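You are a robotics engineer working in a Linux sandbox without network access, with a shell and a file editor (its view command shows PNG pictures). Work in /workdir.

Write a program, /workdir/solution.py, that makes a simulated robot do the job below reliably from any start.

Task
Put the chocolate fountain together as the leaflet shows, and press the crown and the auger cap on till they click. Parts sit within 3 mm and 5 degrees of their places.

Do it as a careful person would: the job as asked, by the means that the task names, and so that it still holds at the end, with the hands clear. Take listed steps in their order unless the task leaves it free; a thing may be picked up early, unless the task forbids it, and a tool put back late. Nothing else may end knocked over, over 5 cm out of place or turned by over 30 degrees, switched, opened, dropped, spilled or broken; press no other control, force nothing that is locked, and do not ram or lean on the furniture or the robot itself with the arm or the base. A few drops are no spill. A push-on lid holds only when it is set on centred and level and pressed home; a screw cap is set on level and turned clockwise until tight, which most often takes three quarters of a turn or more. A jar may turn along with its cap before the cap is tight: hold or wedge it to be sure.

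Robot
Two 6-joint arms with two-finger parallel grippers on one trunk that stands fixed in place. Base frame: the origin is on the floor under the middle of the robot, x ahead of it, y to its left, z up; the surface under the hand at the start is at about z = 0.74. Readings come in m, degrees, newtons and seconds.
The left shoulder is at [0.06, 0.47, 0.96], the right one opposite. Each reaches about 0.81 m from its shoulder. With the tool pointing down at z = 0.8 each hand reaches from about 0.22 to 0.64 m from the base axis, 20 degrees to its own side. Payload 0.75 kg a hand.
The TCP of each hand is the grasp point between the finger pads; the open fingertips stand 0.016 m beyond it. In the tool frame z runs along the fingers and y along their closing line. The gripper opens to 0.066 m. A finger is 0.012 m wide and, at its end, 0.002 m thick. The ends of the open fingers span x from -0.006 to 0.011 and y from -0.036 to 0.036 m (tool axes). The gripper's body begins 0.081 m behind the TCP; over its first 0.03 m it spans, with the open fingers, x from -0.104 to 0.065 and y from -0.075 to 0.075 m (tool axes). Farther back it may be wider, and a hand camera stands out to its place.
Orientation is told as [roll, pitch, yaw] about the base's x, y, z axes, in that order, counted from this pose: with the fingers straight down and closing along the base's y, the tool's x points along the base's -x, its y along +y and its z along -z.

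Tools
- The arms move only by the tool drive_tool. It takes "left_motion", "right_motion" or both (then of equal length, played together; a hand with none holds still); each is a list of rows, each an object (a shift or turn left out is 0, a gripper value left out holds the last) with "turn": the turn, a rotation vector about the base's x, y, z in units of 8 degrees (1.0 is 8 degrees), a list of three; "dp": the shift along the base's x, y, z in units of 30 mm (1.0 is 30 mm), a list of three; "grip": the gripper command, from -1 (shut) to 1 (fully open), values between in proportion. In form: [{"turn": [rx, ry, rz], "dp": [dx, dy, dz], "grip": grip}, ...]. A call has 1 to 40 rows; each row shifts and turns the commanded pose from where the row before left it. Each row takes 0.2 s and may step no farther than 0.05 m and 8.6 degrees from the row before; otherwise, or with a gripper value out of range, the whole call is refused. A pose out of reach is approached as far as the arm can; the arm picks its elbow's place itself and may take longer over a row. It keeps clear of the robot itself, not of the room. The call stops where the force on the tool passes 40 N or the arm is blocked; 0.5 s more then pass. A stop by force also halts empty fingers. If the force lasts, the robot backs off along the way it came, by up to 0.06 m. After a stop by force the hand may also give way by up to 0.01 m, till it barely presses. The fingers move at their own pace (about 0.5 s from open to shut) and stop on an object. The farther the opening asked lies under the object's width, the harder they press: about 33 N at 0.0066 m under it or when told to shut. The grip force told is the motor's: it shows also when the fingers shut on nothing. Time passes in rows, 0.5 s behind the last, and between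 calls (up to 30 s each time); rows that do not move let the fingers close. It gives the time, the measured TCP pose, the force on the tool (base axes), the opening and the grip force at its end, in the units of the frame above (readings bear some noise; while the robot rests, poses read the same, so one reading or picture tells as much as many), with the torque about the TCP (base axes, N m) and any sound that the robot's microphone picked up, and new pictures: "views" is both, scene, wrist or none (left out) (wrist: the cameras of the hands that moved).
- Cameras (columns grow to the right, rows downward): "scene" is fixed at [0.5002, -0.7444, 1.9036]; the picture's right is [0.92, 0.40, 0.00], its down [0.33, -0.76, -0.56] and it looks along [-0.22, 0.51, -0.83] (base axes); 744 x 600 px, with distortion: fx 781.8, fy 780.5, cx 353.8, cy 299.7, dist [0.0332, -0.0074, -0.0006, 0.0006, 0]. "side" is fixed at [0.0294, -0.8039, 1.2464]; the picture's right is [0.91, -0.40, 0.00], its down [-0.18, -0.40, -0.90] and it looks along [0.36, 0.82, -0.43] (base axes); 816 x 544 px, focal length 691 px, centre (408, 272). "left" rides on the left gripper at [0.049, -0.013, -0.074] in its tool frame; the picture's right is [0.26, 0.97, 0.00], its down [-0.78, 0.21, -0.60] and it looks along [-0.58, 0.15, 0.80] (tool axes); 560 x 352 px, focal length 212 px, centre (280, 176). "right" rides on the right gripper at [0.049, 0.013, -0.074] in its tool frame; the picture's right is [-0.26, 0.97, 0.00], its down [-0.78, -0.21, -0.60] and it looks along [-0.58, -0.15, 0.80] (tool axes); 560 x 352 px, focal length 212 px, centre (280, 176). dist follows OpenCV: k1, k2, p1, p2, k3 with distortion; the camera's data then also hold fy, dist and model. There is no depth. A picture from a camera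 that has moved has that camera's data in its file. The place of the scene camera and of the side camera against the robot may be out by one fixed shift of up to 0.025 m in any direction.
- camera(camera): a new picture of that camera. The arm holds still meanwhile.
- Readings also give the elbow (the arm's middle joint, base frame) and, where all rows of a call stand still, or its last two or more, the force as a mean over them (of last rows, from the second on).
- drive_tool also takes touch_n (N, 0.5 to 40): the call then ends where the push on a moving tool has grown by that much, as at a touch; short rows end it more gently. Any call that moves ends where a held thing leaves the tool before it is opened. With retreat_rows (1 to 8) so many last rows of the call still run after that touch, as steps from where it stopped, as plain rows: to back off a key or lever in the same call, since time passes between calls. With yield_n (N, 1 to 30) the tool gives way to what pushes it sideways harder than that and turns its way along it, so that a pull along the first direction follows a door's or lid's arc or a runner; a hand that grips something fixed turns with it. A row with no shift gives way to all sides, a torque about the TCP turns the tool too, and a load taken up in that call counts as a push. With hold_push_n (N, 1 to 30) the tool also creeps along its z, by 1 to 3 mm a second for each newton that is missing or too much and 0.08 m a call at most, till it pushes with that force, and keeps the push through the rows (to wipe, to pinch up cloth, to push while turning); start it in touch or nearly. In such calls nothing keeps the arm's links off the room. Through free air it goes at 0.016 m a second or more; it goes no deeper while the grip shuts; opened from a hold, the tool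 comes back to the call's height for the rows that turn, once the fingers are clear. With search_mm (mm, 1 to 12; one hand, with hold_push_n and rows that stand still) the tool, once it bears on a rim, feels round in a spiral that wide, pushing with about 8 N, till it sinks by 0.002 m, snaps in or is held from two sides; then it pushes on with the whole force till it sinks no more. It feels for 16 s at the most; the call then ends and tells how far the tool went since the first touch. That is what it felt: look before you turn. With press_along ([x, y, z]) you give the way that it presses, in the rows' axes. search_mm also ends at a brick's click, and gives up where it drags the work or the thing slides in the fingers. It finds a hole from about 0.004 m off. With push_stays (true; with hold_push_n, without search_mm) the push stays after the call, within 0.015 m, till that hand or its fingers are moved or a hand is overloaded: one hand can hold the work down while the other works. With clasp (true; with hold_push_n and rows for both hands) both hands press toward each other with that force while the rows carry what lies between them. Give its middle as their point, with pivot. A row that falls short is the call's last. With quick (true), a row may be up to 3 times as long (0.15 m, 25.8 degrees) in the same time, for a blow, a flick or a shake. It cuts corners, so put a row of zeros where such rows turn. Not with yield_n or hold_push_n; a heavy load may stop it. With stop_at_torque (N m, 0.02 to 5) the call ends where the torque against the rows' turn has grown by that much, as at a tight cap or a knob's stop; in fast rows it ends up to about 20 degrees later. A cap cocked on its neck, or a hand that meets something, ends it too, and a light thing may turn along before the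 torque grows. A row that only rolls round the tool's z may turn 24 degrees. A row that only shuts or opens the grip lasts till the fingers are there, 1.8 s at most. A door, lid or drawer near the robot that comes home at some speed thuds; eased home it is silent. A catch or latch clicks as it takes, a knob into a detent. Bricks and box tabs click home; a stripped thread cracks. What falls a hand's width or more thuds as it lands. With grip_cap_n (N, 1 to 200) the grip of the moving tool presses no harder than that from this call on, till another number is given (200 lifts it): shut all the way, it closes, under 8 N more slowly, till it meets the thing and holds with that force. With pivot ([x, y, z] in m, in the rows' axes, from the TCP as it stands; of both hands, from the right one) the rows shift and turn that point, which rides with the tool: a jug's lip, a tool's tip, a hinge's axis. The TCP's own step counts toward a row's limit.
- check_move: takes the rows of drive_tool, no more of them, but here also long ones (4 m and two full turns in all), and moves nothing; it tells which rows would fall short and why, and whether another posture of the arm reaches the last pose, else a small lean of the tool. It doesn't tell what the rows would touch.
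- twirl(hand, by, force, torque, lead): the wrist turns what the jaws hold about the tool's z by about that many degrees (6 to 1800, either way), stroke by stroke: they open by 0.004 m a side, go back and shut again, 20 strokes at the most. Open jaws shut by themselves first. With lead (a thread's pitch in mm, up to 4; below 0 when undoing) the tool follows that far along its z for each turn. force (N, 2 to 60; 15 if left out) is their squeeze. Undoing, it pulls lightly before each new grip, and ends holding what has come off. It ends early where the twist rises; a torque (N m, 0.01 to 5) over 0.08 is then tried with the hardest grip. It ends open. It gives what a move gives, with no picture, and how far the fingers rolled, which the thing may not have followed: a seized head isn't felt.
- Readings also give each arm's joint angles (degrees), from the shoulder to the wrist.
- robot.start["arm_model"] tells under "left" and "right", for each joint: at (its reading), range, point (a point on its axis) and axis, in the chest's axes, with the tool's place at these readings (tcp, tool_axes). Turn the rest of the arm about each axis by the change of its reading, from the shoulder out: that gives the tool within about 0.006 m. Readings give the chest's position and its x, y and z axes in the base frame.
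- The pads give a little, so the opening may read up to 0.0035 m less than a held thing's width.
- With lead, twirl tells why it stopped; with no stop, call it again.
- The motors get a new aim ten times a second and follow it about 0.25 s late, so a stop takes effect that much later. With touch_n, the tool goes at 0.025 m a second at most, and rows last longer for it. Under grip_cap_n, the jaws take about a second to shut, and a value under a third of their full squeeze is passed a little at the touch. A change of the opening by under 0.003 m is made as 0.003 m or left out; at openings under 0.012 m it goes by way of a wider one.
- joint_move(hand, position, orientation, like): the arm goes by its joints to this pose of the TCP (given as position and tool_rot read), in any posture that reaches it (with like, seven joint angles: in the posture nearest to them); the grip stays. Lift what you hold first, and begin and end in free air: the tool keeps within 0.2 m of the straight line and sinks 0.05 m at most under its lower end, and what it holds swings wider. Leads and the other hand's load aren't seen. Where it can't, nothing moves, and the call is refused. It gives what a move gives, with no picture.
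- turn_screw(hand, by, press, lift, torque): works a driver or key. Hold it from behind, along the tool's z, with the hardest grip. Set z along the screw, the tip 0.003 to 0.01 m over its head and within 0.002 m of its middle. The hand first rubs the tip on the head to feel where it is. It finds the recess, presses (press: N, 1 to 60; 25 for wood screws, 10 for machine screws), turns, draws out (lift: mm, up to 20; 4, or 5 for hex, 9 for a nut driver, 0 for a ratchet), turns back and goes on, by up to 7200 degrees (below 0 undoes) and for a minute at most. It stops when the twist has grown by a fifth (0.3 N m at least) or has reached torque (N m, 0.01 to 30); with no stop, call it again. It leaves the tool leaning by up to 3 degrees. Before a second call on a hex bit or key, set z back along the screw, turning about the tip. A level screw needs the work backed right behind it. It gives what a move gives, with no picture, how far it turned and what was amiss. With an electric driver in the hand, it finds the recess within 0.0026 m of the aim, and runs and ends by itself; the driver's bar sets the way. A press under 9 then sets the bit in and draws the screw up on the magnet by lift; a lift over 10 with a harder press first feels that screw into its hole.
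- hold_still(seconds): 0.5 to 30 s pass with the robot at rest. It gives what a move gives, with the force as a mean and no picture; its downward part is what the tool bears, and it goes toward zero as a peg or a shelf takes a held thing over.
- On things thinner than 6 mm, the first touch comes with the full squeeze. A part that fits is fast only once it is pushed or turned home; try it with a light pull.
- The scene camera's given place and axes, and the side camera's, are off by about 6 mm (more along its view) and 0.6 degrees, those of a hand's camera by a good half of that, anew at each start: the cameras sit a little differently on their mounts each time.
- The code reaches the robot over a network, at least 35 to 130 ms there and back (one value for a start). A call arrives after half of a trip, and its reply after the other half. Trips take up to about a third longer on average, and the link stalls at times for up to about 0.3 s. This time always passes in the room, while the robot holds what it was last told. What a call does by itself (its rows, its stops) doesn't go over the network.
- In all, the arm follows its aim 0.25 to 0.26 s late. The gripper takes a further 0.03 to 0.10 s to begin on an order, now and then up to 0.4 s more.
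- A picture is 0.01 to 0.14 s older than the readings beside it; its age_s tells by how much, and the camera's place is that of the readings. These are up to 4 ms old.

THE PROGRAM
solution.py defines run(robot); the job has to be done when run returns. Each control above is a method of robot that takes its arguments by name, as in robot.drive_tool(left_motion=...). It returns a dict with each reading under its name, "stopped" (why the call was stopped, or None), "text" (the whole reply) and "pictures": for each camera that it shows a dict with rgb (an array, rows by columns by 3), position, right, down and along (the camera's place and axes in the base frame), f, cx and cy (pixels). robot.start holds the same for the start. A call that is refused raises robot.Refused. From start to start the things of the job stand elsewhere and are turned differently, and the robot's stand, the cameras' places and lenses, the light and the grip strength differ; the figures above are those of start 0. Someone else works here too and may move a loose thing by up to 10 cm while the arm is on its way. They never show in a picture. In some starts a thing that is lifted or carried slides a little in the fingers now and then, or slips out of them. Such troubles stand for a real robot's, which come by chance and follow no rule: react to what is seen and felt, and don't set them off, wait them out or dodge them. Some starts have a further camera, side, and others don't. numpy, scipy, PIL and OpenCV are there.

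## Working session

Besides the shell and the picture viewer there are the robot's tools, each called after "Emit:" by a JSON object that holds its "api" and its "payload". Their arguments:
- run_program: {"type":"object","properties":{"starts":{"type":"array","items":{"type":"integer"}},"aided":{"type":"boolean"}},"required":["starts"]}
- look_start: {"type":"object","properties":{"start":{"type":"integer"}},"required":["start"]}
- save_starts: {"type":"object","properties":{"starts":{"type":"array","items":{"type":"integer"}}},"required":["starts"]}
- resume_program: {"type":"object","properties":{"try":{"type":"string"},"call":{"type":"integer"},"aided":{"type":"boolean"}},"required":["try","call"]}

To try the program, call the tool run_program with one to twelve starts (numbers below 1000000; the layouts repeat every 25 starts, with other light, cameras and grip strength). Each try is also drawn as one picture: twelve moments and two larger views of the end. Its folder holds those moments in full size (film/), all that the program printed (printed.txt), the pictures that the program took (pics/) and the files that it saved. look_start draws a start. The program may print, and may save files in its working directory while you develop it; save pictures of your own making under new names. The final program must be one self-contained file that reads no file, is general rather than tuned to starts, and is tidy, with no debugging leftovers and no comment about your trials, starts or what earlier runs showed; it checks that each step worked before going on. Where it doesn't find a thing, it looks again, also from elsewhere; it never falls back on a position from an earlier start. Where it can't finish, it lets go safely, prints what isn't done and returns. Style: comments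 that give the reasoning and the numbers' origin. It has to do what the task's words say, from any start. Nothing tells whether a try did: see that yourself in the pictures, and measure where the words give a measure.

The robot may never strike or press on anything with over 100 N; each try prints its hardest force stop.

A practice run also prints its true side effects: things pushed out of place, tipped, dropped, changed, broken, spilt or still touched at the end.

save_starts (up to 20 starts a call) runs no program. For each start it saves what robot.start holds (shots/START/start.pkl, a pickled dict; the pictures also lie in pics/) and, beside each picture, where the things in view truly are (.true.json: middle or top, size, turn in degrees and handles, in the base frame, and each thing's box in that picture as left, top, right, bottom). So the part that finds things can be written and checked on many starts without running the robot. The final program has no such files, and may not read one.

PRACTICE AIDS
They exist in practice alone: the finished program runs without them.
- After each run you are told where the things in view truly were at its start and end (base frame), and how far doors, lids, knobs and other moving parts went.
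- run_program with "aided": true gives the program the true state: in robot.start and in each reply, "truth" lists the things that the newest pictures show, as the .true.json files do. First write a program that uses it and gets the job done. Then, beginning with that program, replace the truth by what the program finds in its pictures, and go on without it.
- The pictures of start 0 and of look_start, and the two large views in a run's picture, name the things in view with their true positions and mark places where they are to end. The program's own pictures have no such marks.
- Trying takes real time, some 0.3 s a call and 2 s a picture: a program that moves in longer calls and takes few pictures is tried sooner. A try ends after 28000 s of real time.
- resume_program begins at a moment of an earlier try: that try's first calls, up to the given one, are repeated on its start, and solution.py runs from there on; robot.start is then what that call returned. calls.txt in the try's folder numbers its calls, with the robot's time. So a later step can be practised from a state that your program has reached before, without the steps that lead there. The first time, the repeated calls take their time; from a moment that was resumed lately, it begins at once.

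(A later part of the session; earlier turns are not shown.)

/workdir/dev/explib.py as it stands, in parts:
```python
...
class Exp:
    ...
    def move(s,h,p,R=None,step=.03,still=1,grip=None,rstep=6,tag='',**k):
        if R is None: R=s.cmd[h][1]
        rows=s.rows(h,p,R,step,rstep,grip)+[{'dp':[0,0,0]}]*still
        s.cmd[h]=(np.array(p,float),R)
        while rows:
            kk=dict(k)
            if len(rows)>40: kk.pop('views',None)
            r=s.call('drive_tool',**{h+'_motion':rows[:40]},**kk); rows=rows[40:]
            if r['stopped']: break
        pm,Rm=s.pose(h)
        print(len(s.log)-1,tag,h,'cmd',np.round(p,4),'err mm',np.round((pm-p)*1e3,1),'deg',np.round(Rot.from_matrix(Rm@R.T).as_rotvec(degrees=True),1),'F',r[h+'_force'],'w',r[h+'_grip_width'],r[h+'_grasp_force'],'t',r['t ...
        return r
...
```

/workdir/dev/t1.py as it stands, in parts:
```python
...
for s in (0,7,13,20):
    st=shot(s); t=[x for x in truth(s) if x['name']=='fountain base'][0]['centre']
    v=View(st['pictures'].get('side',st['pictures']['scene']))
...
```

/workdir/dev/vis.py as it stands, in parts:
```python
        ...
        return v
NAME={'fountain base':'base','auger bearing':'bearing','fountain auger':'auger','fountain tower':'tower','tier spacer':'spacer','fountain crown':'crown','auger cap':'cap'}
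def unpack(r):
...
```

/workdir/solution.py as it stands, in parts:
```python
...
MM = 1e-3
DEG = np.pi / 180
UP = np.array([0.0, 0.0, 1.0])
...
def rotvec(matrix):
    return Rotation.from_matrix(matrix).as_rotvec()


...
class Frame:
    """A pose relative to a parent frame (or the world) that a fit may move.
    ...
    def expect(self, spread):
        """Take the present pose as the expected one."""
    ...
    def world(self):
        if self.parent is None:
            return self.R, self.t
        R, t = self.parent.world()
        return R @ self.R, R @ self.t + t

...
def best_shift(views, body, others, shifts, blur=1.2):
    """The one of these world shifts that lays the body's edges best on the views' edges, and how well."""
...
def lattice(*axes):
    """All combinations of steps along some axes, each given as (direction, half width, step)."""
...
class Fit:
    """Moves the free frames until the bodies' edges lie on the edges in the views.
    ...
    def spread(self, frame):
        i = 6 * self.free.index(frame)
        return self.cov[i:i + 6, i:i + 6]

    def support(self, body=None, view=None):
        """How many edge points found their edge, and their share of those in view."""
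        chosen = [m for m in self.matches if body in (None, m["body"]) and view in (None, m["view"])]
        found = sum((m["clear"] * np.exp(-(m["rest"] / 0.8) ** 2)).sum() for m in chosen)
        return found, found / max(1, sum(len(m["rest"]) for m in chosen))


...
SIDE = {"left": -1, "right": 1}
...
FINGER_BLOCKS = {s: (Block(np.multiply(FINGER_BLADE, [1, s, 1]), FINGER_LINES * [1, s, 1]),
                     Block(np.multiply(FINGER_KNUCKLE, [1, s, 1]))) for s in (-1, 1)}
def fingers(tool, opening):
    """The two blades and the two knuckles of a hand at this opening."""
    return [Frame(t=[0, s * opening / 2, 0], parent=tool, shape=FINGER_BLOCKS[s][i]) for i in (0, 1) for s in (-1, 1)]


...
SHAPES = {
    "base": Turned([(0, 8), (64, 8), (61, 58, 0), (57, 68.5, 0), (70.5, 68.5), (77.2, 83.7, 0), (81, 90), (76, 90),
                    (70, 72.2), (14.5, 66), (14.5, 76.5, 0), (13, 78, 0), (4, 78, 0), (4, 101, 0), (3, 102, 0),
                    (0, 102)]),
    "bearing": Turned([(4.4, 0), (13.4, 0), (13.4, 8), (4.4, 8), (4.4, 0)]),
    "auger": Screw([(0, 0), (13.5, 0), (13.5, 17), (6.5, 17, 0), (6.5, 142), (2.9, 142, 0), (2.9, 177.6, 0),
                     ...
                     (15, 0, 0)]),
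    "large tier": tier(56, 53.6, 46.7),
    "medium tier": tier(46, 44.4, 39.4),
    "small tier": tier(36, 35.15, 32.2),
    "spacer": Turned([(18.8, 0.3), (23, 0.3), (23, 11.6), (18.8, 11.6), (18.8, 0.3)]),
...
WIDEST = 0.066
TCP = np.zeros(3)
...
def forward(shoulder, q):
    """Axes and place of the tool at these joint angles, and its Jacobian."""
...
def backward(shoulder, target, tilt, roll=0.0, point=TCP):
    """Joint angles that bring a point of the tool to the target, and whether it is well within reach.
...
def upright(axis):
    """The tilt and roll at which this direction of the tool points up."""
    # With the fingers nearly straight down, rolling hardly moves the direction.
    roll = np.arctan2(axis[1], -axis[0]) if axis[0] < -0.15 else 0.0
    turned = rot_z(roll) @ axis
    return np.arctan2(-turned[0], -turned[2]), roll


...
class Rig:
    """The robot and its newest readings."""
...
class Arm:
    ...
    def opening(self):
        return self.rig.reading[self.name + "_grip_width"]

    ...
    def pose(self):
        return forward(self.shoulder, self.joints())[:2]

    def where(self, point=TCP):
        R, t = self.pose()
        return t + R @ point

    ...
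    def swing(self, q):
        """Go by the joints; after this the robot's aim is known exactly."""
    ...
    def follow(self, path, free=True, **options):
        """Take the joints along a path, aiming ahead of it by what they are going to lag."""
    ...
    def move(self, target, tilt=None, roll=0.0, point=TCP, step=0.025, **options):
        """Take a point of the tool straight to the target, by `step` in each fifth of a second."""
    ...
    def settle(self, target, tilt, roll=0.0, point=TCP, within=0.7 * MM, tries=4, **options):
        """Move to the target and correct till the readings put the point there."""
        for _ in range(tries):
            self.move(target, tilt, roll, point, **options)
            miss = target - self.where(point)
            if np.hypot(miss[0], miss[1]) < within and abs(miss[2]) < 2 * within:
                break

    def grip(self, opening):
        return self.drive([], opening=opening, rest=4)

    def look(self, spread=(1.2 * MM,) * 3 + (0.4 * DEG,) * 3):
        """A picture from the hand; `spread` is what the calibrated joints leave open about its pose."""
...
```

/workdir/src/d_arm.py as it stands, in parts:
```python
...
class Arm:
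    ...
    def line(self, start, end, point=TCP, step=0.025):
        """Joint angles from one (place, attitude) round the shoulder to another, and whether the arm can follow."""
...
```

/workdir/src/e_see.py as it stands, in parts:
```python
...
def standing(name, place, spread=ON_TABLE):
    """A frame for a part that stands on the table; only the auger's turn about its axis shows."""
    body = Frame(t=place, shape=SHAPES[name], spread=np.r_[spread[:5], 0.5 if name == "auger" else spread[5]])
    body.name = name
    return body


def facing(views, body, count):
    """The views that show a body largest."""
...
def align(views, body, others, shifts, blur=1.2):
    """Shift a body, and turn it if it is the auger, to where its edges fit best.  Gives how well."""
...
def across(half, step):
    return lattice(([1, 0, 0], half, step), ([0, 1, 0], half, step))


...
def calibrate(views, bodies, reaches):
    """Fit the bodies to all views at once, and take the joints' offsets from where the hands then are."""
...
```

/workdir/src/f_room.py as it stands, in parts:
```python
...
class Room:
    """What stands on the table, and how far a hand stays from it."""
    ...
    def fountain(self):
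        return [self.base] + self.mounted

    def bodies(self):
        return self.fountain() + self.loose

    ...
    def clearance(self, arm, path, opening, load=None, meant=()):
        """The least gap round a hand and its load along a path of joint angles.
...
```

```bash
cd /workdir; cat > dev/e5.py <<'E'
PAD = np.array([4.3, 0, 11]) * MM
# width, grip heights, tilt
HOLD={'bearing':(27,[8],30),'auger':(27,[100,120],40),'tower':(36,[90,110],55),'large tier':(46,[25],48),'spacer':(46,[8.5],40),
'medium tier':(46,[25],40),'small tier':(46,[25],40),'crown':(52,[20],35),'cap':(18,[12],35)}
# name, seat, highest thing to pass over, mouth
STEPS=[('bearing',78,102,102),('auger',86,102,102),('tower',66,264,220),('large tier',106,264,234),('spacer',136,264,234),('medium tier',148,264,234),('spacer',178,264,234),('small tier',190,264,234),('crown',223,264,253),('cap',248,264,264)]
SURVEY=((12,.22,1.04,0),(45,.24,1.04,0),(64,.36,1.04,5),(60,.47,1.04,0),(58,.42,1.04,30),(38,.33,1.04,22),(12,.30,1.04,15))
NAME={'fountain base':'base','auger bearing':'bearing','fountain auger':'auger','fountain tower':'tower','tier spacer':'spacer','fountain crown':'crown','auger cap':'cap'}
LEVEL=np.zeros(3)
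def polar(a,az,r,z): az=az*DEG*SIDE[a.name]; return np.r_[a.shoulder[:2]+r*np.array([np.cos(az),np.sin(az)]),z]
def mm(v): return np.round(np.asarray(v)*1e3,1).tolist()
def lean(R): return np.round(R[:2,2]/DEG,1).tolist()
class Job:
    def __init__(s,robot):
        s.rig=Rig(robot); s.arms=s.rig.arms; s.step=0
    def true(s,name):
        return [(t['centre'],t['tilt']) for t in s.rig.reading.get('truth',[]) if NAME.get(t['name'],t['name'])==name]
    def survey(s):
        views=[]; T={}
        def note():
            for t in s.rig.reading['truth']:
                if NAME.get(t['name'],t['name']) in SHAPES: T[t['name'],round(t['centre'][0],2),round(t['centre'][1],2)]=t
        note()
        for a in s.arms: a.swing(backward(a.shoulder,polar(a,15,.22,1.07),LEVEL)[0]); a.attitude=LEVEL
        for a in s.arms:
            for az,r,z,t in SURVEY:
                a.move(polar(a,az,r,z),np.array([t*DEG,0,0])); views.append(a.look()); note()
            a.move(polar(a,15,.22,1.07),LEVEL)
        B=[standing(NAME.get(t['name'],t['name']),np.r_[t['centre'][:2],TABLE]) for t in T.values()]
        base=[b for b in B if b.name=='base'][0]; B.remove(base)
        for view in facing(views, base, len(views)):
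            R = view.frame.world()[0]
            d = np.linalg.norm(base.t - view.tool.t)
            shift, score = best_shift([view], base, [], d * lattice((R[:, 0], 0.07, 0.005), (R[:, 1], 0.07, 0.005)))
            view.tool.t = view.tool.t - shift * (score > 0.2)
        calibrate(views,[base],(6,5,4,3,2,2))
        for b in B: align(facing(views,b,5),b,[base],across(9*MM,1.5*MM))
        f=calibrate(views,[base]+B,(3,2,1.5)); print('offsets',np.round([a.offset/DEG for a in s.arms],1).tolist(),'support %.2f'%f.support()[1])
        s.room=Room(base,B)
    def route(s,arm,start,end,point,opening,load=None,meant=()):
        best=None,-1
        for z in np.arange(max(start[0][2],end[0][2]),1.13,.03):
            a,b=np.r_[start[0][:2],z],np.r_[end[0][:2],z]
            stops=[start,(a,start[1]),(a,start[1]*[1,1,0]),(b,end[1]*[1,1,0]),(b,end[1]),end]
            legs=[arm.line(p,q,point) for p,q in zip(stops,stops[1:])]
            if not all(g for _,g in legs): continue
            room=s.room.clearance(arm,[q for p,_ in legs[1:4] for q in p],opening,load)
            if room>best[1]: best=[q for (p,_),u,v in zip(legs,stops,stops[1:]) if not (np.allclose(u[0],v[0]) and np.allclose(u[1],v[1])) for q in p],room
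            if room>.025: break
        return best
    def travel(s,arm,place,attitude,point=TCP,load=None,**k):
        path,room=s.route(arm,(arm.where(point),arm.attitude),(place,attitude),point,arm.opening(),load)
        if room<.012: print('  tight route',mm(room))
        arm.attitude=np.array(attitude)
        if path: return arm.follow(path,**k)
    def park(s,arm):
        if np.linalg.norm(arm.where()-polar(arm,15,.22,1.07))>.02: s.travel(arm,polar(arm,15,.22,1.07),LEVEL,opening=WIDEST)
    def at_table(s,arm,body,h,at):
        room=s.room; p=body.t+h*UP; w=min(WIDEST,HOLD[body.name][0]*MM+.018)
        q,ok=backward(arm.shoulder,p,at,PAD)
        if not ok: return -1
        c=room.clearance(arm,[q],w,None,[body])
        if c<.005: return c
        hover=p-.045*forward(arm.shoulder,q)[0][:,2]; top=np.r_[p[:2],max(1.03,p[2]+.05)]; over=np.r_[hover[:2],top[2]]
        P=[]; flat=at*[1,1,0]
        for a,b in (((over,flat),(over,at)),((over,at),(hover,at)),((hover,at),(p,at)),((p,at),(top,at)),((top,at),(top,flat))):
            q,ok=arm.line(a,b,PAD,.03)
            if not ok: return -1
            P+=q
        return room.clearance(arm,P,w,None,[body])
    def at_seat(s,arm,step,h,tilt):
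        name,seat,over,mouth=step; room=s.room
        p=room.base.t+(seat*MM+h)*UP; top=room.base.t+((over+10)*MM+h)*UP; at=(tilt,0,0)
        q,ok=arm.line((top,at),(p,at),PAD,.03)
        if not ok: return -1
        me=Frame(t=p-h*UP,shape=SHAPES[name]); room.mounted.append(me)
        c=room.clearance(arm,q[-1:],HOLD[name][0]*MM+.012,None,room.fountain()); room.mounted.pop()
        return min(c,room.clearance(arm,q,HOLD[name][0]*MM,None,room.fountain()))
    def plan(s,step):
        name=step[0]; _,H,t0=HOLD[name]
        S={(arm,h*MM,t):s.at_seat(arm,step,h*MM,t*DEG) for arm in s.arms for h in H for t in range(t0-20,t0+21,5)}
        opts=sorted([(abs(t-t0)+abs(y)*.3,arm,h,np.radians([t,0,y]),body) for (arm,h,t),c in S.items() if c>.008 for y in (0,20,-20,40,-40,60,-60,80,-80) for body in s.room.loose if body.name==name],key=lambda o:o[0])
        best=(-9,)
        for _,arm,h,at,body in opts:
            c=s.at_table(arm,body,h,at)
            if c>best[0]: best=(c,arm,h,at,body)
            if c>.010: break
        return best
    def pick(s,arm,body,h,at):
        room=s.room; w=min(WIDEST,HOLD[body.name][0]*MM+.018)
        z=forward(arm.shoulder,backward(arm.shoulder,body.t+h*UP,at,PAD)[0])[0][:,2]
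        s.travel(arm,body.t+h*UP-.045*z,at,PAD,opening=WIDEST)
        view=arm.look(None); others=[b for b in room.bodies() if b is not body]; old=body.t
        sc=align([view],body,others,across(12*MM,1*MM))
        body.expect([5*MM,5*MM,1*MM,.3*DEG,.3*DEG,.5 if body.name=='auger' else 1e-4])
        f=Fit([view],[body],others,(4,3,2,1.5)); print('  hover: moved',mm(body.t-old),'score %.2f support %.2f'%(sc,f.support()[1]),s.true(body.name))
        arm.move(body.t+h*UP+2*MM*UP,at,PAD,step=.012,opening=w); arm.settle(body.t+h*UP,at,PAD,within=1*MM,tries=2)
        print('  miss',mm(arm.where(PAD)-body.t-h*UP),end=' ')
        r=arm.grip(0); print('width',mm(arm.opening()),r[arm.name+'_grasp_force'])
        R,t=arm.pose(); held=Frame(R.T@body.R,R.T@(body.t-t),shape=body.shape); held.name=body.name; held.t[1]-=(held.t+held.R[:,2]*h)[1]
        room.loose.remove(body)
        r=arm.move(arm.where(PAD)+.04*UP,at,PAD,step=.012); 
        s.see_held(arm,held,[]); return held
    def see_held(s,arm,held,more,spread=(2*MM,3*DEG)):
        view=arm.look(None); held.parent=view.tool; old=held.t,held.R
        mid=Frame(t=PAD,parent=view.tool,spread=[spread[0],spread[0]/2,spread[0],spread[1],spread[1],spread[1]])
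        inner=Frame(held.R,held.t-PAD,parent=mid,shape=held.shape)
        if held.name=='auger': inner.expect(np.diag([1e-10]*3+[1e-8]*3)+block_diag(np.zeros((3,3)),.3**2*np.outer(held.R[:,2],held.R[:,2])))
        f=Fit([view],[inner],(),(8,6,4,3,2,1.5))
        held.R,held.t=mid.R@inner.R,mid.t+mid.R@inner.t
        print('  in hand: shift',mm(mid.t-PAD),'turn',np.round(rotvec(mid.R)/DEG,1).tolist(),'support %.2f'%f.support()[1],'lean',lean(held.world()[0]),'width',mm(arm.opening()),s.true(held.name))
    def watch(s,arm,z):
        p=s.room.base.t*[1,1,0]+z*UP; best=None
        for tilt,d in ((50,.135),(42,.15),(35,.17),(28,.19)):
            at=np.radians([tilt,0,0]); q,ok=backward(arm.shoulder,p,at,d*UP); c=s.room.clearance(arm,[q],WIDEST) if ok else -1
            if best is None or c>best[0]: best=c,at,d
            if c>.025: break
        R,t,_=forward(arm.shoulder,backward(arm.shoulder,p,best[1],best[2]*UP)[0]); s.travel(arm,t,best[1])
    def measure(s,arm,other,held,spread=(1*MM,1*DEG)):
        room=s.room; v1=arm.look(None); v2=other.look((2*MM,)*3+(.5*DEG,)*3)
        mid=Frame(t=PAD,parent=v1.tool,spread=[spread[0],spread[0]/2,spread[0],spread[1],spread[1],spread[1]])
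        inner=Frame(held.R,held.t-PAD,parent=mid,shape=held.shape)
        if held.name=='auger': inner.expect(np.diag([1e-10]*3+[1e-8]*3)+block_diag(np.zeros((3,3)),.2**2*np.outer(held.R[:,2],held.R[:,2])))
        room.base.expect([3*MM,3*MM,1.5*MM,.4*DEG,.4*DEG,1e-4])
        v2.fingers=v2.fingers+v1.fingers; v1.fingers=v1.fingers+v2.fingers[:4]
        f=Fit([v1,v2],[inner]+room.fountain(),room.loose,(8,6,4,3,2,1.5))
        held.R,held.t,held.parent=mid.R@inner.R,mid.t+mid.R@inner.t,v1.tool
        R,t=held.world(); B,b=room.base.world()
        print('  measure: part at',mm(B.T@(t-b)),'lean',lean(B.T@R),'base',mm(b),lean(B),'sup',' '.join('%.2f'%f.support(x,v)[1] for x in (inner,room.base) for v in (v1,v2)),s.true(held.name)[:1],s.true('base'))
        s.fit=f
    def place(s,arm,held,step):
        name,seat,over,mouth=step; room=s.room; other=s.arms[s.arms.index(arm)-1]
        def att(): return np.array(upright(held.R[:,2]))
        def axis(z): return room.base.t+room.base.R[:,2]*z*MM
        held.parent=None
        s.travel(arm,axis(over+12),att(),held.t,load=held)
        s.watch(other,TABLE+mouth*MM)
        if over>mouth+5:
            s.measure(arm,other,held,(1.5*MM,2*DEG)); arm.settle(axis(over+8),att(),held.t,within=2*MM,tries=2); arm.move(axis(mouth+6),att(),held.t,step=.008)
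        for k in range(2):
            s.measure(arm,other,held,(1.5*MM,2*DEG) if k==0 else (.7*MM,.7*DEG))
            arm.settle(axis(mouth+4),att(),held.t,within=.5*MM,tries=5,step=.005); print('  settled',mm(arm.where(held.t)-axis(mouth+4)))
        z=mouth+4
        while z>seat-3:
            z=max(z-(8 if z>mouth-8 or z<seat+20 else 25),seat-3)
            r=arm.move(axis(z),att(),held.t,step=.005,free=False); e=arm.where(held.t)-axis(z); print('  z',z,mm(e),r[arm.name+'_force'],r['stopped'] or '',r.get('sound',''))
            if e[2]>5*MM: break
        s.measure(arm,other,held,(1.5*MM,2*DEG))
        R,t=held.world(); B,b=room.base.world()
        arm.grip(min(WIDEST,HOLD[name][0]*MM+.016))
        arm.move(arm.where()-.05*arm.pose()[0][:,2],step=.012)
        body=Frame(B.T@R,B.T@(t-b),parent=room.base,shape=held.shape,spread=[1*MM,1*MM,3*MM,2*DEG,2*DEG,.3 if name=='auger' else 1e-4]); body.name=name
        room.mounted.append(body); v1,v2=arm.look(None),other.look((2*MM,)*3+(.5*DEG,)*3); f=Fit([v1,v2],room.fountain(),room.loose,(6,4,3,2,1.5)); s.fit=f
        print('  mounted',mm(body.t),lean(body.R),'sup %.2f'%f.support(body)[1],s.true(name),s.true('base'))
        body.expect([.3*MM]*3+[.2*DEG]*2+[.2 if name=='auger' else 1e-4])
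    def work(s):
        if not hasattr(s,'room'): s.survey()
        while s.step<LAST:
            checkpoint(s); step=STEPS[s.step]
            c,arm,h,at,body=s.plan(step); print(step[0],arm.name,mm(h),np.degrees(at).round().tolist(),'room',mm(c))
            s.park(s.arms[s.arms.index(arm)-1])
            held=s.pick(arm,body,h,at); s.place(arm,held,step); s.step+=1
        checkpoint(s)
        for a in s.arms: s.park(a)
LAST=3
def run(robot): Job(robot).work()
E
cat > dev/rec.py <<'E'


# ---- development only ----
import pickle as _pk, time as _time, traceback as _tb, os as _os, sys as _sys
RESUME = None
_G = globals()
def _ids():
    d = {'shape:' + k: v for k, v in SHAPES.items()}
    d.update({'finger:%d%d' % (s, i): FINGER_BLOCKS[s][i] for s in (-1, 1) for i in (0, 1)})
    d.update({'class:' + k: v for k, v in _G.items() if isinstance(v, type) and v.__module__ == Frame.__module__})
    return d
def save_state(job, path):
    ids = {id(v): k for k, v in _ids().items()}; ids[id(job.rig.robot)] = 'robot'
    class P(_pk.Pickler):
        def persistent_id(s, o): return ids.get(id(o)) or ('none' if isinstance(o, (View, Fit)) else None)
        def reducer_override(s, o):
            if id(type(o)) in ids: return (object.__new__, (type(o),), o.__dict__) if hasattr(o, '__dict__') and not isinstance(o, tuple) else (type(o), tuple(o))
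            return NotImplemented
    pics = job.rig.reading.pop('pictures', None)
    with open(path, 'wb') as f: P(f).dump(job)
    job.rig.reading['pictures'] = pics
def load_state(path, robot):
    ids = _ids(); ids['robot'] = robot; ids['none'] = None
    class U(_pk.Unpickler):
        def persistent_load(s, k): return ids[k]
    with open(path, 'rb') as f: return U(f).load()
def checkpoint(job):
    r = job.rig.robot
    if isinstance(r, Rec):
        n = len(r.log) - 1 + r.first; save_state(job, 'state_%d.pkl' % n); print('[call %d]' % n, end=' ')
class Rec:
    def __init__(s, robot):
        s.r = robot; s.start = robot.start; s.Refused = robot.Refused; s.log = [('start', {}, s.pack(robot.start))]; s.first = 0
    def pack(s, r):
        r = dict(r)
        if r.get('pictures'): r['pictures'] = {k: dict(p, rgb=cv2.imencode('.png', np.asarray(p['rgb']))[1]) for k, p in r['pictures'].items()}
        return r
    def __getattr__(s, n):
        def f(**k):
            r = getattr(s.r, n)(**k); s.log.append((n, k, s.pack(r))); return r
        return f
    def save(s): _pk.dump(s.log, open('log.pkl', 'wb'))
_main = run
def run(robot):
    r = Rec(robot)
    try:
        if RESUME:
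            r.first = RESUME[1]; load_state('/workdir/runs/%s/state_%d.pkl' % RESUME, r).work()
        else: _main(r)
    except Exception: _tb.print_exc()
    finally: r.save()
E
cat > dev/build.sh <<'E'
#!/bin/sh
# build.sh [experiment [run call]]: development build with a recorder
cd /workdir; cat src/[a-y]_*.py ${1:+dev/$1.py} dev/rec.py > solution.py
[ -n "$2" ] && echo "RESUME = ('$2', $3)" >> solution.py
python -m py_compile solution.py
E
sh dev/build.sh e5
```

```text
(no output)
```

Emit:
{"api": "run_program", "payload": {"starts": [1], "aided": true}}

```text
start 1: the program ran to its end; ended at 174 s after 139 calls; force stops 0; side effects: none; picture: runs/010_start1/film.png
truly, at the start (base frame, m): fountain base middle [0.459, -0.06, 0.791], turned -92.0 degrees; auger bearing middle [0.338, -0.167, 0.744], turned 102.0 degrees; fountain auger middle [0.5, 0.133, 0.829], turned -60.0 degrees; fountain tower middle [0.38, 0.084, 0.824], turned 166.0 degrees; large tier middle [0.495, -0.235, 0.755], turned -90.0 degrees; tier spacer middle [0.426, 0.183, 0.746], turned 27.0 degrees; medium tier middle [0.367, -0.309, 0.755], turned 68.0 degrees; tier spacer middle [0.338, -0.433, 0.746], turned -22.0 degrees; small tier middle [0.346, 0.279, 0.755], turned -115.0 degrees; fountain crown middle [0.506, -0.394, 0.751], turned -172.0 degrees; auger cap middle [0.329, 0.118, 0.75], turned -90.0 degrees; leaflet middle [0.669, -0.285, 0.873], turned -90.0 degrees
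truly, at the end (base frame, m): fountain base middle [0.459, -0.06, 0.791], turned -92.0 degrees; auger bearing middle [0.459, -0.06, 0.822], turned 102.0 degrees; fountain auger middle [0.459, -0.06, 0.915], turned -80.0 degrees; fountain tower middle [0.459, -0.06, 0.89], turned 170.0 degrees; large tier middle [0.495, -0.235, 0.755], turned -90.0 degrees; tier spacer middle [0.426, 0.183, 0.746], turned 27.0 degrees; medium tier middle [0.367, -0.309, 0.755], turned 68.0 degrees; tier spacer middle [0.338, -0.433, 0.746], turned -22.0 degrees; small tier middle [0.346, 0.279, 0.755], turned -115.0 degrees; fountain crown middle [0.506, -0.394, 0.751], turned -172.0 degrees; auger cap middle [0.329, 0.118, 0.75], turned -90.0 degrees; carousel post middle [0.564, -0.551, 0.819], turned -90.0 degrees; carousel spindle middle [0.564, -0.62, 0.832], turned -90.0 degrees
.0] width 25.2 33.7
  in hand: shift [-0.3, 0.0, 0.2] turn [-0.3, 0.4, 0.2] support 0.65 lean [-0.1, -0.1] width 25.2 [([0.501, 0.134, 0.872], 0)]
  measure: part at [-3.1, -0.0, 106.9] lean [0.6, -0.1] base [459.1, -62.4, 742.6] [0.1, -0.3] sup 0.60 0.55 0.75 0.69 [([0.456, -0.06, 0.935], 0)] [([0.459, -0.06, 0.791], 0)]
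  settled [0.1, 0.7, -0.9]
  measure: part at [0.3, 0.9, 105.5] lean [0.1, 0.2] base [459.0, -62.8, 742.2] [0.1, -0.2] sup 0.62 0.53 0.77 0.70 [([0.459, -0.059, 0.934], 1)] [([0.459, -0.06, 0.791], 0)]
  settled [-0.3, 0.3, -0.0]
  z 98 [0.2, -0.0, 0.6] [2.6, -1.2, 3.7]  
  z 90 [0.4, -1.0, 0.2] [1.7, -0.8, 3.0]  
  z 83 [1.3, -1.3, 3.7] [1.4, -0.8, 5.7]  
  measure: part at [0.3, -0.5, 86.6] lean [0.1, 0.4] base [459.3, -63.0, 742.5] [0.1, -0.3] sup 0.57 0.52 0.79 0.67 [([0.459, -0.06, 0.915], 1)] [([0.459, -0.06, 0.791], 0)]
  mounted [0.1, -0.5, 86.5] [0.4, -0.3] sup 0.57 [([0.46, -0.061, 0.915], 0)] [([0.459, -0.06, 0.791], 0)]
[call 94] tower left 90.0 [55.0, 0.0, 0.0] room 41.0
  hover: moved [7.0, 1.5, 1.1] score 0.37 support 0.64 [([0.38, 0.084, 0.824], 0)]
  miss [0.2, 0.3, -0.6] width 35.5 32.8
  in hand: shift [-0.0, -0.1, -1.2] turn [0.3, -0.3, -0.4] support 0.68 lean [0.5, 0.7] width 35.5 [([0.386, 0.089, 0.86], 1)]
  measure: part at [1.5, -3.0, 272.2] lean [0.2, -0.4] base [458.4, -59.9, 742.2] [-0.0, 0.1] sup 0.62 0.68 0.00 0.78 [([0.46, -0.062, 1.095], 0)] [([0.459, -0.06, 0.791], 0)]
  measure: part at [-2.8, -2.2, 225.8] lean [-0.5, -0.2] base [459.4, -58.8, 742.6] [0.4, 0.2] sup 0.60 0.72 0.00 0.72 [([0.458, -0.059, 1.049], 0)] [([0.459, -0.06, 0.791], 0)]
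  settled [0.6, 0.8, -1.8]
  measure: part at [0.9, 0.2, 222.5] lean [-0.0, -0.5] base [458.8, -58.3, 742.4] [0.4, 0.3] sup 0.66 0.69 0.00 0.77 [([0.461, -0.056, 1.045], 0)] [([0.459, -0.06, 0.791], 0)]
  settled [-0.4, 0.3, -1.7]
  z 216 [-0.5, -1.6, -0.3] [0.7, -1.0, 1.6]  
  z 208 [1.0, -0.1, 1.9] [1.4, -0.6, 2.7]  
  z 183 [1.1, 0.7, -0.4] [1.0, -1.7, 1.6]  
  z 158 [0.1, -1.5, -0.4] [1.0, -1.2, 2.7]  
  z 133 [-0.2, -0.8, -0.1] [1.2, -1.3, 2.1]  
  z 108 [0.1, -1.4, 0.1] [1.1, -1.9, 2.8]  
  z 83 [-0.9, -0.9, 3.7] [0.6, -1.6, 3.2]  
  z 75 [2.1, -4.8, 11.6] [0.1, -0.7, 6.5]  
  measure: part at [2.1, -1.1, 85.8] lean [-0.8, 1.1] base [459.4, -62.0, 743.2] [0.0, 0.2] sup 0.64 0.68 0.62 0.86 [([0.46, -0.058, 0.91], 2)] [([0.459, -0.06, 0.791], 0)]
  mounted [1.5, -1.3, 84.3] [-0.1, -0.2] sup 0.47 [([0.459, -0.06, 0.89], 0)] [([0.459, -0.06, 0.791], 0)]
[call 137]
```

```bash
cd /workdir; head -22 runs/010_start1/printed.txt | cut -c1-220; tail -3 runs/010_start1/calls.txt
```

```text
offsets [[-1.4, -0.2, 0.0, 2.3, -1.8, -0.1], [0.4, 0.6, -1.1, -2.3, 2.5, -4.0]] support 0.54
[call 32] bearing right 8.0 [30.0, 0.0, 0.0] room 40.2
  hover: moved [3.5, 1.0, -0.1] score 0.65 support 0.74 [([0.338, -0.167, 0.744], 0)]
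  miss [0.5, 0.8, 0.9] width 25.5 33.6
  in hand: shift [-1.1, -0.3, 2.3] turn [-0.4, 1.5, 0.1] support 0.73 lean [1.6, 1.3] width 25.5 [([0.339, -0.167, 0.784], 1)]
  measure: part at [-2.6, -3.5, 112.8] lean [0.3, 1.3] base [457.8, -61.4, 740.6] [0.3, -0.6] sup 0.68 0.30 0.80 0.64 [([0.456, -0.064, 0.857], 2)] [([0.459, -0.06, 0.791], 0)]
  settled [0.1, 0.2, 0.1]
  measure: part at [0.6, 0.7, 106.2] lean [-0.2, 0.5] base [457.3, -61.6, 740.4] [0.3, -0.7] sup 0.72 0.27 0.83 0.66 [([0.459, -0.06, 0.851], 3)] [([0.459, -0.06, 0.791], 0)]
  settled [0.8, -2.5, -2.1]
  z 98 [1.7, -0.6, 3.3] [-4.5, -4.3, 5.1]  
  z 90 [1.5, 0.1, -0.1] [1.9, 1.2, 2.8]  
  z 82 [1.1, 0.2, 1.1] [2.1, 2.0, 3.4]  
  z 75 [0.9, 0.8, 2.3] [1.4, 1.3, 5.7]  
  measure: part at [-0.0, 0.5, 78.2] lean [0.6, 0.6] base [457.6, -61.8, 740.1] [0.4, -0.5] sup 0.67 0.35 0.76 0.68 [([0.459, -0.06, 0.822], 2)] [([0.459, -0.06, 0.791], 0)]
  mounted [-0.5, -0.0, 77.4] [-0.5, -0.2] sup 0.67 [([0.459, -0.06, 0.822], 0)] [([0.459, -0.06, 0.791], 0)]
[call 61] auger left 100.0 [40.0, 0.0, 0.0] room 18.100000381469727
  hover: moved [1.7, -0.2, 1.1] score 0.31 support 0.55 [([0.5, 0.133, 0.829], 0)]
  miss [-0.7, 0.7, 1.0] width 25.2 33.7
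  in hand: shift [-0.3, 0.0, 0.2] turn [-0.3, 0.4, 0.2] support 0.65 lean [-0.1, -0.1] width 25.2 [([0.501, 0.134, 0.872], 0)]
  measure: part at [-3.1, -0.0, 106.9] lean [0.6, -0.1] base [459.1, -62.4, 742.6] [0.1, -0.3] sup 0.60 0.55 0.75 0.69 [([0.456, -0.06, 0.935], 0)] [([0.459, -0.06, 0.791], 0)]
  settled [0.1, 0.7, -0.9]
  measure: part at [0.3, 0.9, 105.5] lean [0.1, 0.2] base [459.0, -62.8, 742.2] [0.1, -0.2] sup 0.62 0.53 0.77 0.70 [([0.459, -0.059, 0.934], 1)] [([0.459, -0.06, 0.791], 0)]
137 164.0 s camera
138 170.3 s drive_tool
139 174.3 s drive_tool
```

View /workdir/runs/010_start1/film.png

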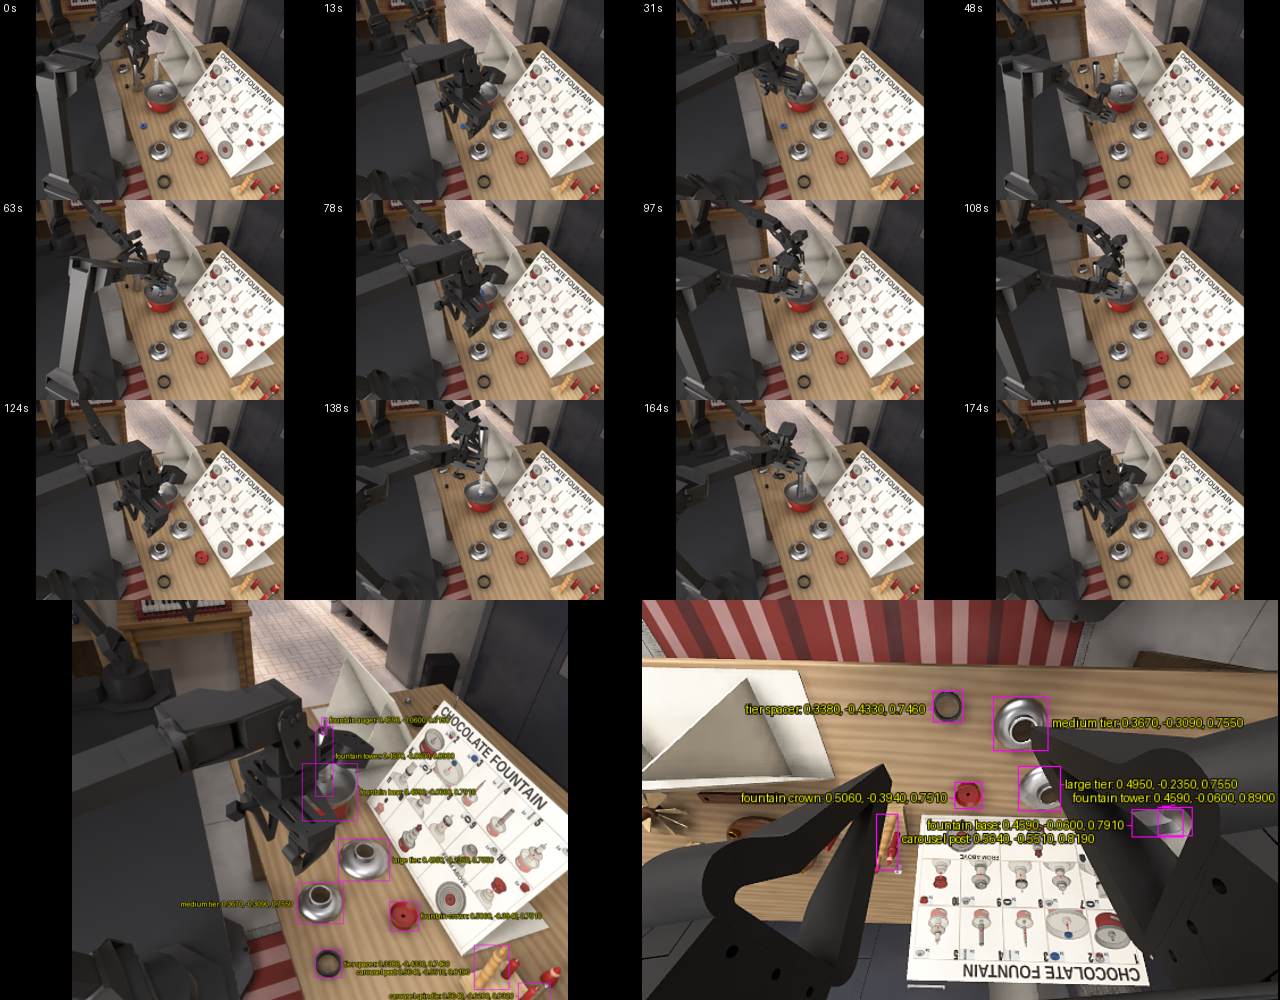

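```bash
cd /workdir; python - <<'E'
p='dev/e5.py'; s=open(p).read()
s=s.replace("LAST=3","LAST=10")
s=s.replace("room.mounted.append(body); v1,v2=arm.look(None),other.look((2*MM,)*3+(.5*DEG,)*3); f=",
"v1,v2=arm.look(None),other.look((2*MM,)*3+(.5*DEG,)*3); body.t=body.t+B.T@best_shift([v1,v2],body,room.fountain(),lattice((B[:,2],25*MM,MM),(B[:,0],2*MM,MM),(B[:,1],2*MM,MM)))[0]; body.t0=body.t\n        room.mounted.append(body); f=")
s=s.replace("            checkpoint(s); step=","            if s.step==3: s.room.mounted[2].t=np.array([0,0,.066]); s.room.mounted[2].expect([.3*MM]*3+[.2*DEG]*2+[1e-4])\n            checkpoint(s); step=")
open(p,'w').write(s)
E
sh dev/build.sh e5 010_start1 137
```

```text
(no output)
```

Emit:
{"api": "resume_program", "payload": {"try": "010_start1", "call": 137, "aided": true}}

```text
start 1: the program ran to its end; ended at 213 s after 39 calls; force stops 0; side effects: none; picture: runs/011_start1/film.png
truly, at the start (base frame, m): fountain base middle [0.459, -0.06, 0.791], turned -92.0 degrees; auger bearing middle [0.338, -0.167, 0.744], turned 102.0 degrees; fountain auger middle [0.5, 0.133, 0.829], turned -60.0 degrees; fountain tower middle [0.38, 0.084, 0.824], turned 166.0 degrees; large tier middle [0.495, -0.235, 0.755], turned -90.0 degrees; tier spacer middle [0.426, 0.183, 0.746], turned 27.0 degrees; medium tier middle [0.367, -0.309, 0.755], turned 68.0 degrees; tier spacer middle [0.338, -0.433, 0.746], turned -22.0 degrees; small tier middle [0.346, 0.279, 0.755], turned -115.0 degrees; fountain crown middle [0.506, -0.394, 0.751], turned -172.0 degrees; auger cap middle [0.329, 0.118, 0.75], turned -90.0 degrees; leaflet middle [0.669, -0.285, 0.873], turned -90.0 degrees
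truly, at the end (base frame, m): fountain base middle [0.459, -0.06, 0.791], turned -92.0 degrees; auger bearing middle [0.459, -0.06, 0.822], turned 102.0 degrees; fountain auger middle [0.459, -0.06, 0.915], turned -80.0 degrees; fountain tower middle [0.459, -0.06, 0.89], turned 170.0 degrees; large tier middle [0.463, -0.065, 0.983], turned -74.0 degrees; tier spacer middle [0.426, 0.183, 0.746], turned 27.0 degrees; medium tier middle [0.367, -0.309, 0.755], turned 68.0 degrees; tier spacer middle [0.338, -0.433, 0.746], turned -22.0 degrees; small tier middle [0.346, 0.279, 0.755], turned -115.0 degrees; fountain crown middle [0.506, -0.394, 0.751], turned -172.0 degrees; auger cap middle [0.329, 0.118, 0.75], turned -90.0 degrees; leaflet middle [0.676, 0.165, 0.873], turned 90.0 degrees; carousel post middle [0.564, -0.551, 0.819], turned -90.0 degrees; carousel spindle middle [0.564, -0.62, 0.832], turned -90.0 degrees
41.6] [0.1, -0.1] sup 0.58 0.63 0.00 0.80 [([0.459, -0.06, 1.028], 1)] [([0.459, -0.06, 0.791], 0)]
  measure: part at [-0.1, -1.3, 238.6] lean [-0.1, 0.3] base [457.5, -62.9, 740.9] [0.3, -0.0] sup 0.58 0.70 0.00 0.78 [([0.459, -0.061, 0.993], 1)] [([0.459, -0.06, 0.791], 0)]
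  settled [0.5, -0.4, -0.5]
  measure: part at [-0.4, 0.8, 238.8] lean [-0.1, 0.3] base [457.8, -64.2, 739.6] [0.5, -0.0] sup 0.59 0.67 0.00 0.72 [([0.46, -0.061, 0.992], 1)] [([0.459, -0.06, 0.791], 0)]
  settled [1.5, -0.7, -0.1]
  z 230 [1.8, 1.1, 6.3] [-0.8, 1.6, 6.5]  
  measure: part at [0.8, -0.5, 237.1] lean [-1.1, -0.7] base [458.2, -63.5, 738.9] [0.6, 0.2] sup 0.61 0.65 0.00 0.71 [([0.462, -0.061, 0.99], 2)] [([0.459, -0.06, 0.791], 0)]
  mounted [2.4, -2.4, 226.7] [-1.9, -1.1] sup 0.26 [([0.463, -0.065, 0.983], 24)] [([0.459, -0.06, 0.791], 0)]
[call 173] spacer left 8.5 [60.0, 0.0, -60.0] room 2.0
  tight route -1000.0
  hover: moved [-12.0, -12.0, 0.0] score 0.00 support 0.00 [([0.426, 0.183, 0.746], 0), ([0.338, -0.433, 0.746], 0)]
Traceback (most recent call last):
  File "solution.py", line 1197, in run
    r.first = RESUME[1]; load_state('/workdir/runs/%s/state_%d.pkl' % RESUME, r).work()
                         ~~~~~~~~~~~~~~~~~~~~~~~~~~~~~~~~~~~~~~~~~~~~~~~~~~~~~~~~~~~~^^
  File "solution.py", line 1145, in work
    held=s.pick(arm,body,h,at); s.place(arm,held,step); s.step+=1
  File "solution.py", line 1078, in pick
    arm.move(body.t+h*UP+2*MM*UP,at,PAD,step=.012,opening=w); arm.settle(body.t+h*UP,at,PAD,within=1*MM,tries=2)
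    ~~~~~~~~^^^^^^^^^^^^^^^^^^^^^^^^^^^^^^^^^^^^^^^^^^^^^^^^
  File "solution.py", line 664, in move
    return self.follow(self.line(start, (target, self.attitude), point, step)[0], **options)
           ~~~~~~~~~~~^^^^^^^^^^^^^^^^^^^^^^^^^^^^^^^^^^^^^^^^^^^^^^^^^^^^^^^^^^^^^^^^^^^^^^
  File "solution.py", line 637, in follow
    reply = self.drive(aims, **options)
  File "solution.py", line 623, in drive
    reply = self.rig.call("drive_tool", **{self.name + "_motion": rows[first:first + 40]})
  File "solution.py", line 550, in call
    reply = getattr(self.robot, tool)(**arguments)
  File "solution.py", line 1189, in f
    r = getattr(s.r, n)(**k); s.log.append((n, k, s.pack(r))); return r
Refused: row 1 steps farther than a row can; nothing moved
```

```bash
cd /workdir; ls runs | tail -1; cat runs/011*/printed.txt | cut -c1-200 | grep -v settled
```

```text
011_start1
[call 137] large tier right 25.0 [48.0, 0.0, 0.0] room 17.799999237060547
  hover: moved [5.6, -0.3, -0.2] score 0.49 support 0.66 [([0.495, -0.235, 0.755], 0)]
  miss [-0.0, 1.3, 0.4] width 44.8 33.1
  in hand: shift [-0.2, -0.3, -0.4] turn [-0.4, 0.5, 0.4] support 0.58 lean [1.5, -0.0] width 44.8 [([0.494, -0.236, 0.795], 1)]
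  measure: part at [-0.3, -0.4, 272.6] lean [-0.0, 0.3] base [458.3, -62.5, 741.6] [0.1, -0.1] sup 0.58 0.63 0.00 0.80 [([0.459, -0.06, 1.028], 1)] [([0.459, -0.06, 0.791], 0)]
  measure: part at [-0.1, -1.3, 238.6] lean [-0.1, 0.3] base [457.5, -62.9, 740.9] [0.3, -0.0] sup 0.58 0.70 0.00 0.78 [([0.459, -0.061, 0.993], 1)] [([0.459, -0.06, 0.791], 0)]
  measure: part at [-0.4, 0.8, 238.8] lean [-0.1, 0.3] base [457.8, -64.2, 739.6] [0.5, -0.0] sup 0.59 0.67 0.00 0.72 [([0.46, -0.061, 0.992], 1)] [([0.459, -0.06, 0.791], 0)]
  z 230 [1.8, 1.1, 6.3] [-0.8, 1.6, 6.5]  
  measure: part at [0.8, -0.5, 237.1] lean [-1.1, -0.7] base [458.2, -63.5, 738.9] [0.6, 0.2] sup 0.61 0.65 0.00 0.71 [([0.462, -0.061, 0.99], 2)] [([0.459, -0.06, 0.791], 0)]
  mounted [2.4, -2.4, 226.7] [-1.9, -1.1] sup 0.26 [([0.463, -0.065, 0.983], 24)] [([0.459, -0.06, 0.791], 0)]
[call 173] spacer left 8.5 [60.0, 0.0, -60.0] room 2.0
  tight route -1000.0
  hover: moved [-12.0, -12.0, 0.0] score 0.00 support 0.00 [([0.426, 0.183, 0.746], 0), ([0.338, -0.433, 0.746], 0)]
Traceback (most recent call last):
  File "solution.py", line 1197, in run
    r.first = RESUME[1]; load_state('/workdir/runs/%s/state_%d.pkl' % RESUME, r).work()
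                         ~~~~~~~~~~~~~~~~~~~~~~~~~~~~~~~~~~~~~~~~~~~~~~~~~~~~~~~~~~~~^^
  File "solution.py", line 1145, in work
    held=s.pick(arm,body,h,at); s.place(arm,held,step); s.step+=1
  File "solution.py", line 1078, in pick
    arm.move(body.t+h*UP+2*MM*UP,at,PAD,step=.012,opening=w); arm.settle(body.t+h*UP,at,PAD,within=1*MM,tries=2)
    ~~~~~~~~^^^^^^^^^^^^^^^^^^^^^^^^^^^^^^^^^^^^^^^^^^^^^^^^
  File "solution.py", line 664, in move
    return self.follow(self.line(start, (target, self.attitude), point, step)[0], **options)
           ~~~~~~~~~~~^^^^^^^^^^^^^^^^^^^^^^^^^^^^^^^^^^^^^^^^^^^^^^^^^^^^^^^^^^^^^^^^^^^^^^
  File "solution.py", line 637, in follow
    reply = self.drive(aims, **options)
  File "solution.py", line 623, in drive
    reply = self.rig.call("drive_tool", **{self.name + "_motion": rows[first:first + 40]})
  File "solution.py", line 550, in call
    reply = getattr(self.robot, tool)(**arguments)
  File "solution.py", line 1189, in f
    r = getattr(s.r, n)(**k); s.log.append((n, k, s.pack(r))); return r
Refused: row 1 steps farther than a row can; nothing moved
```

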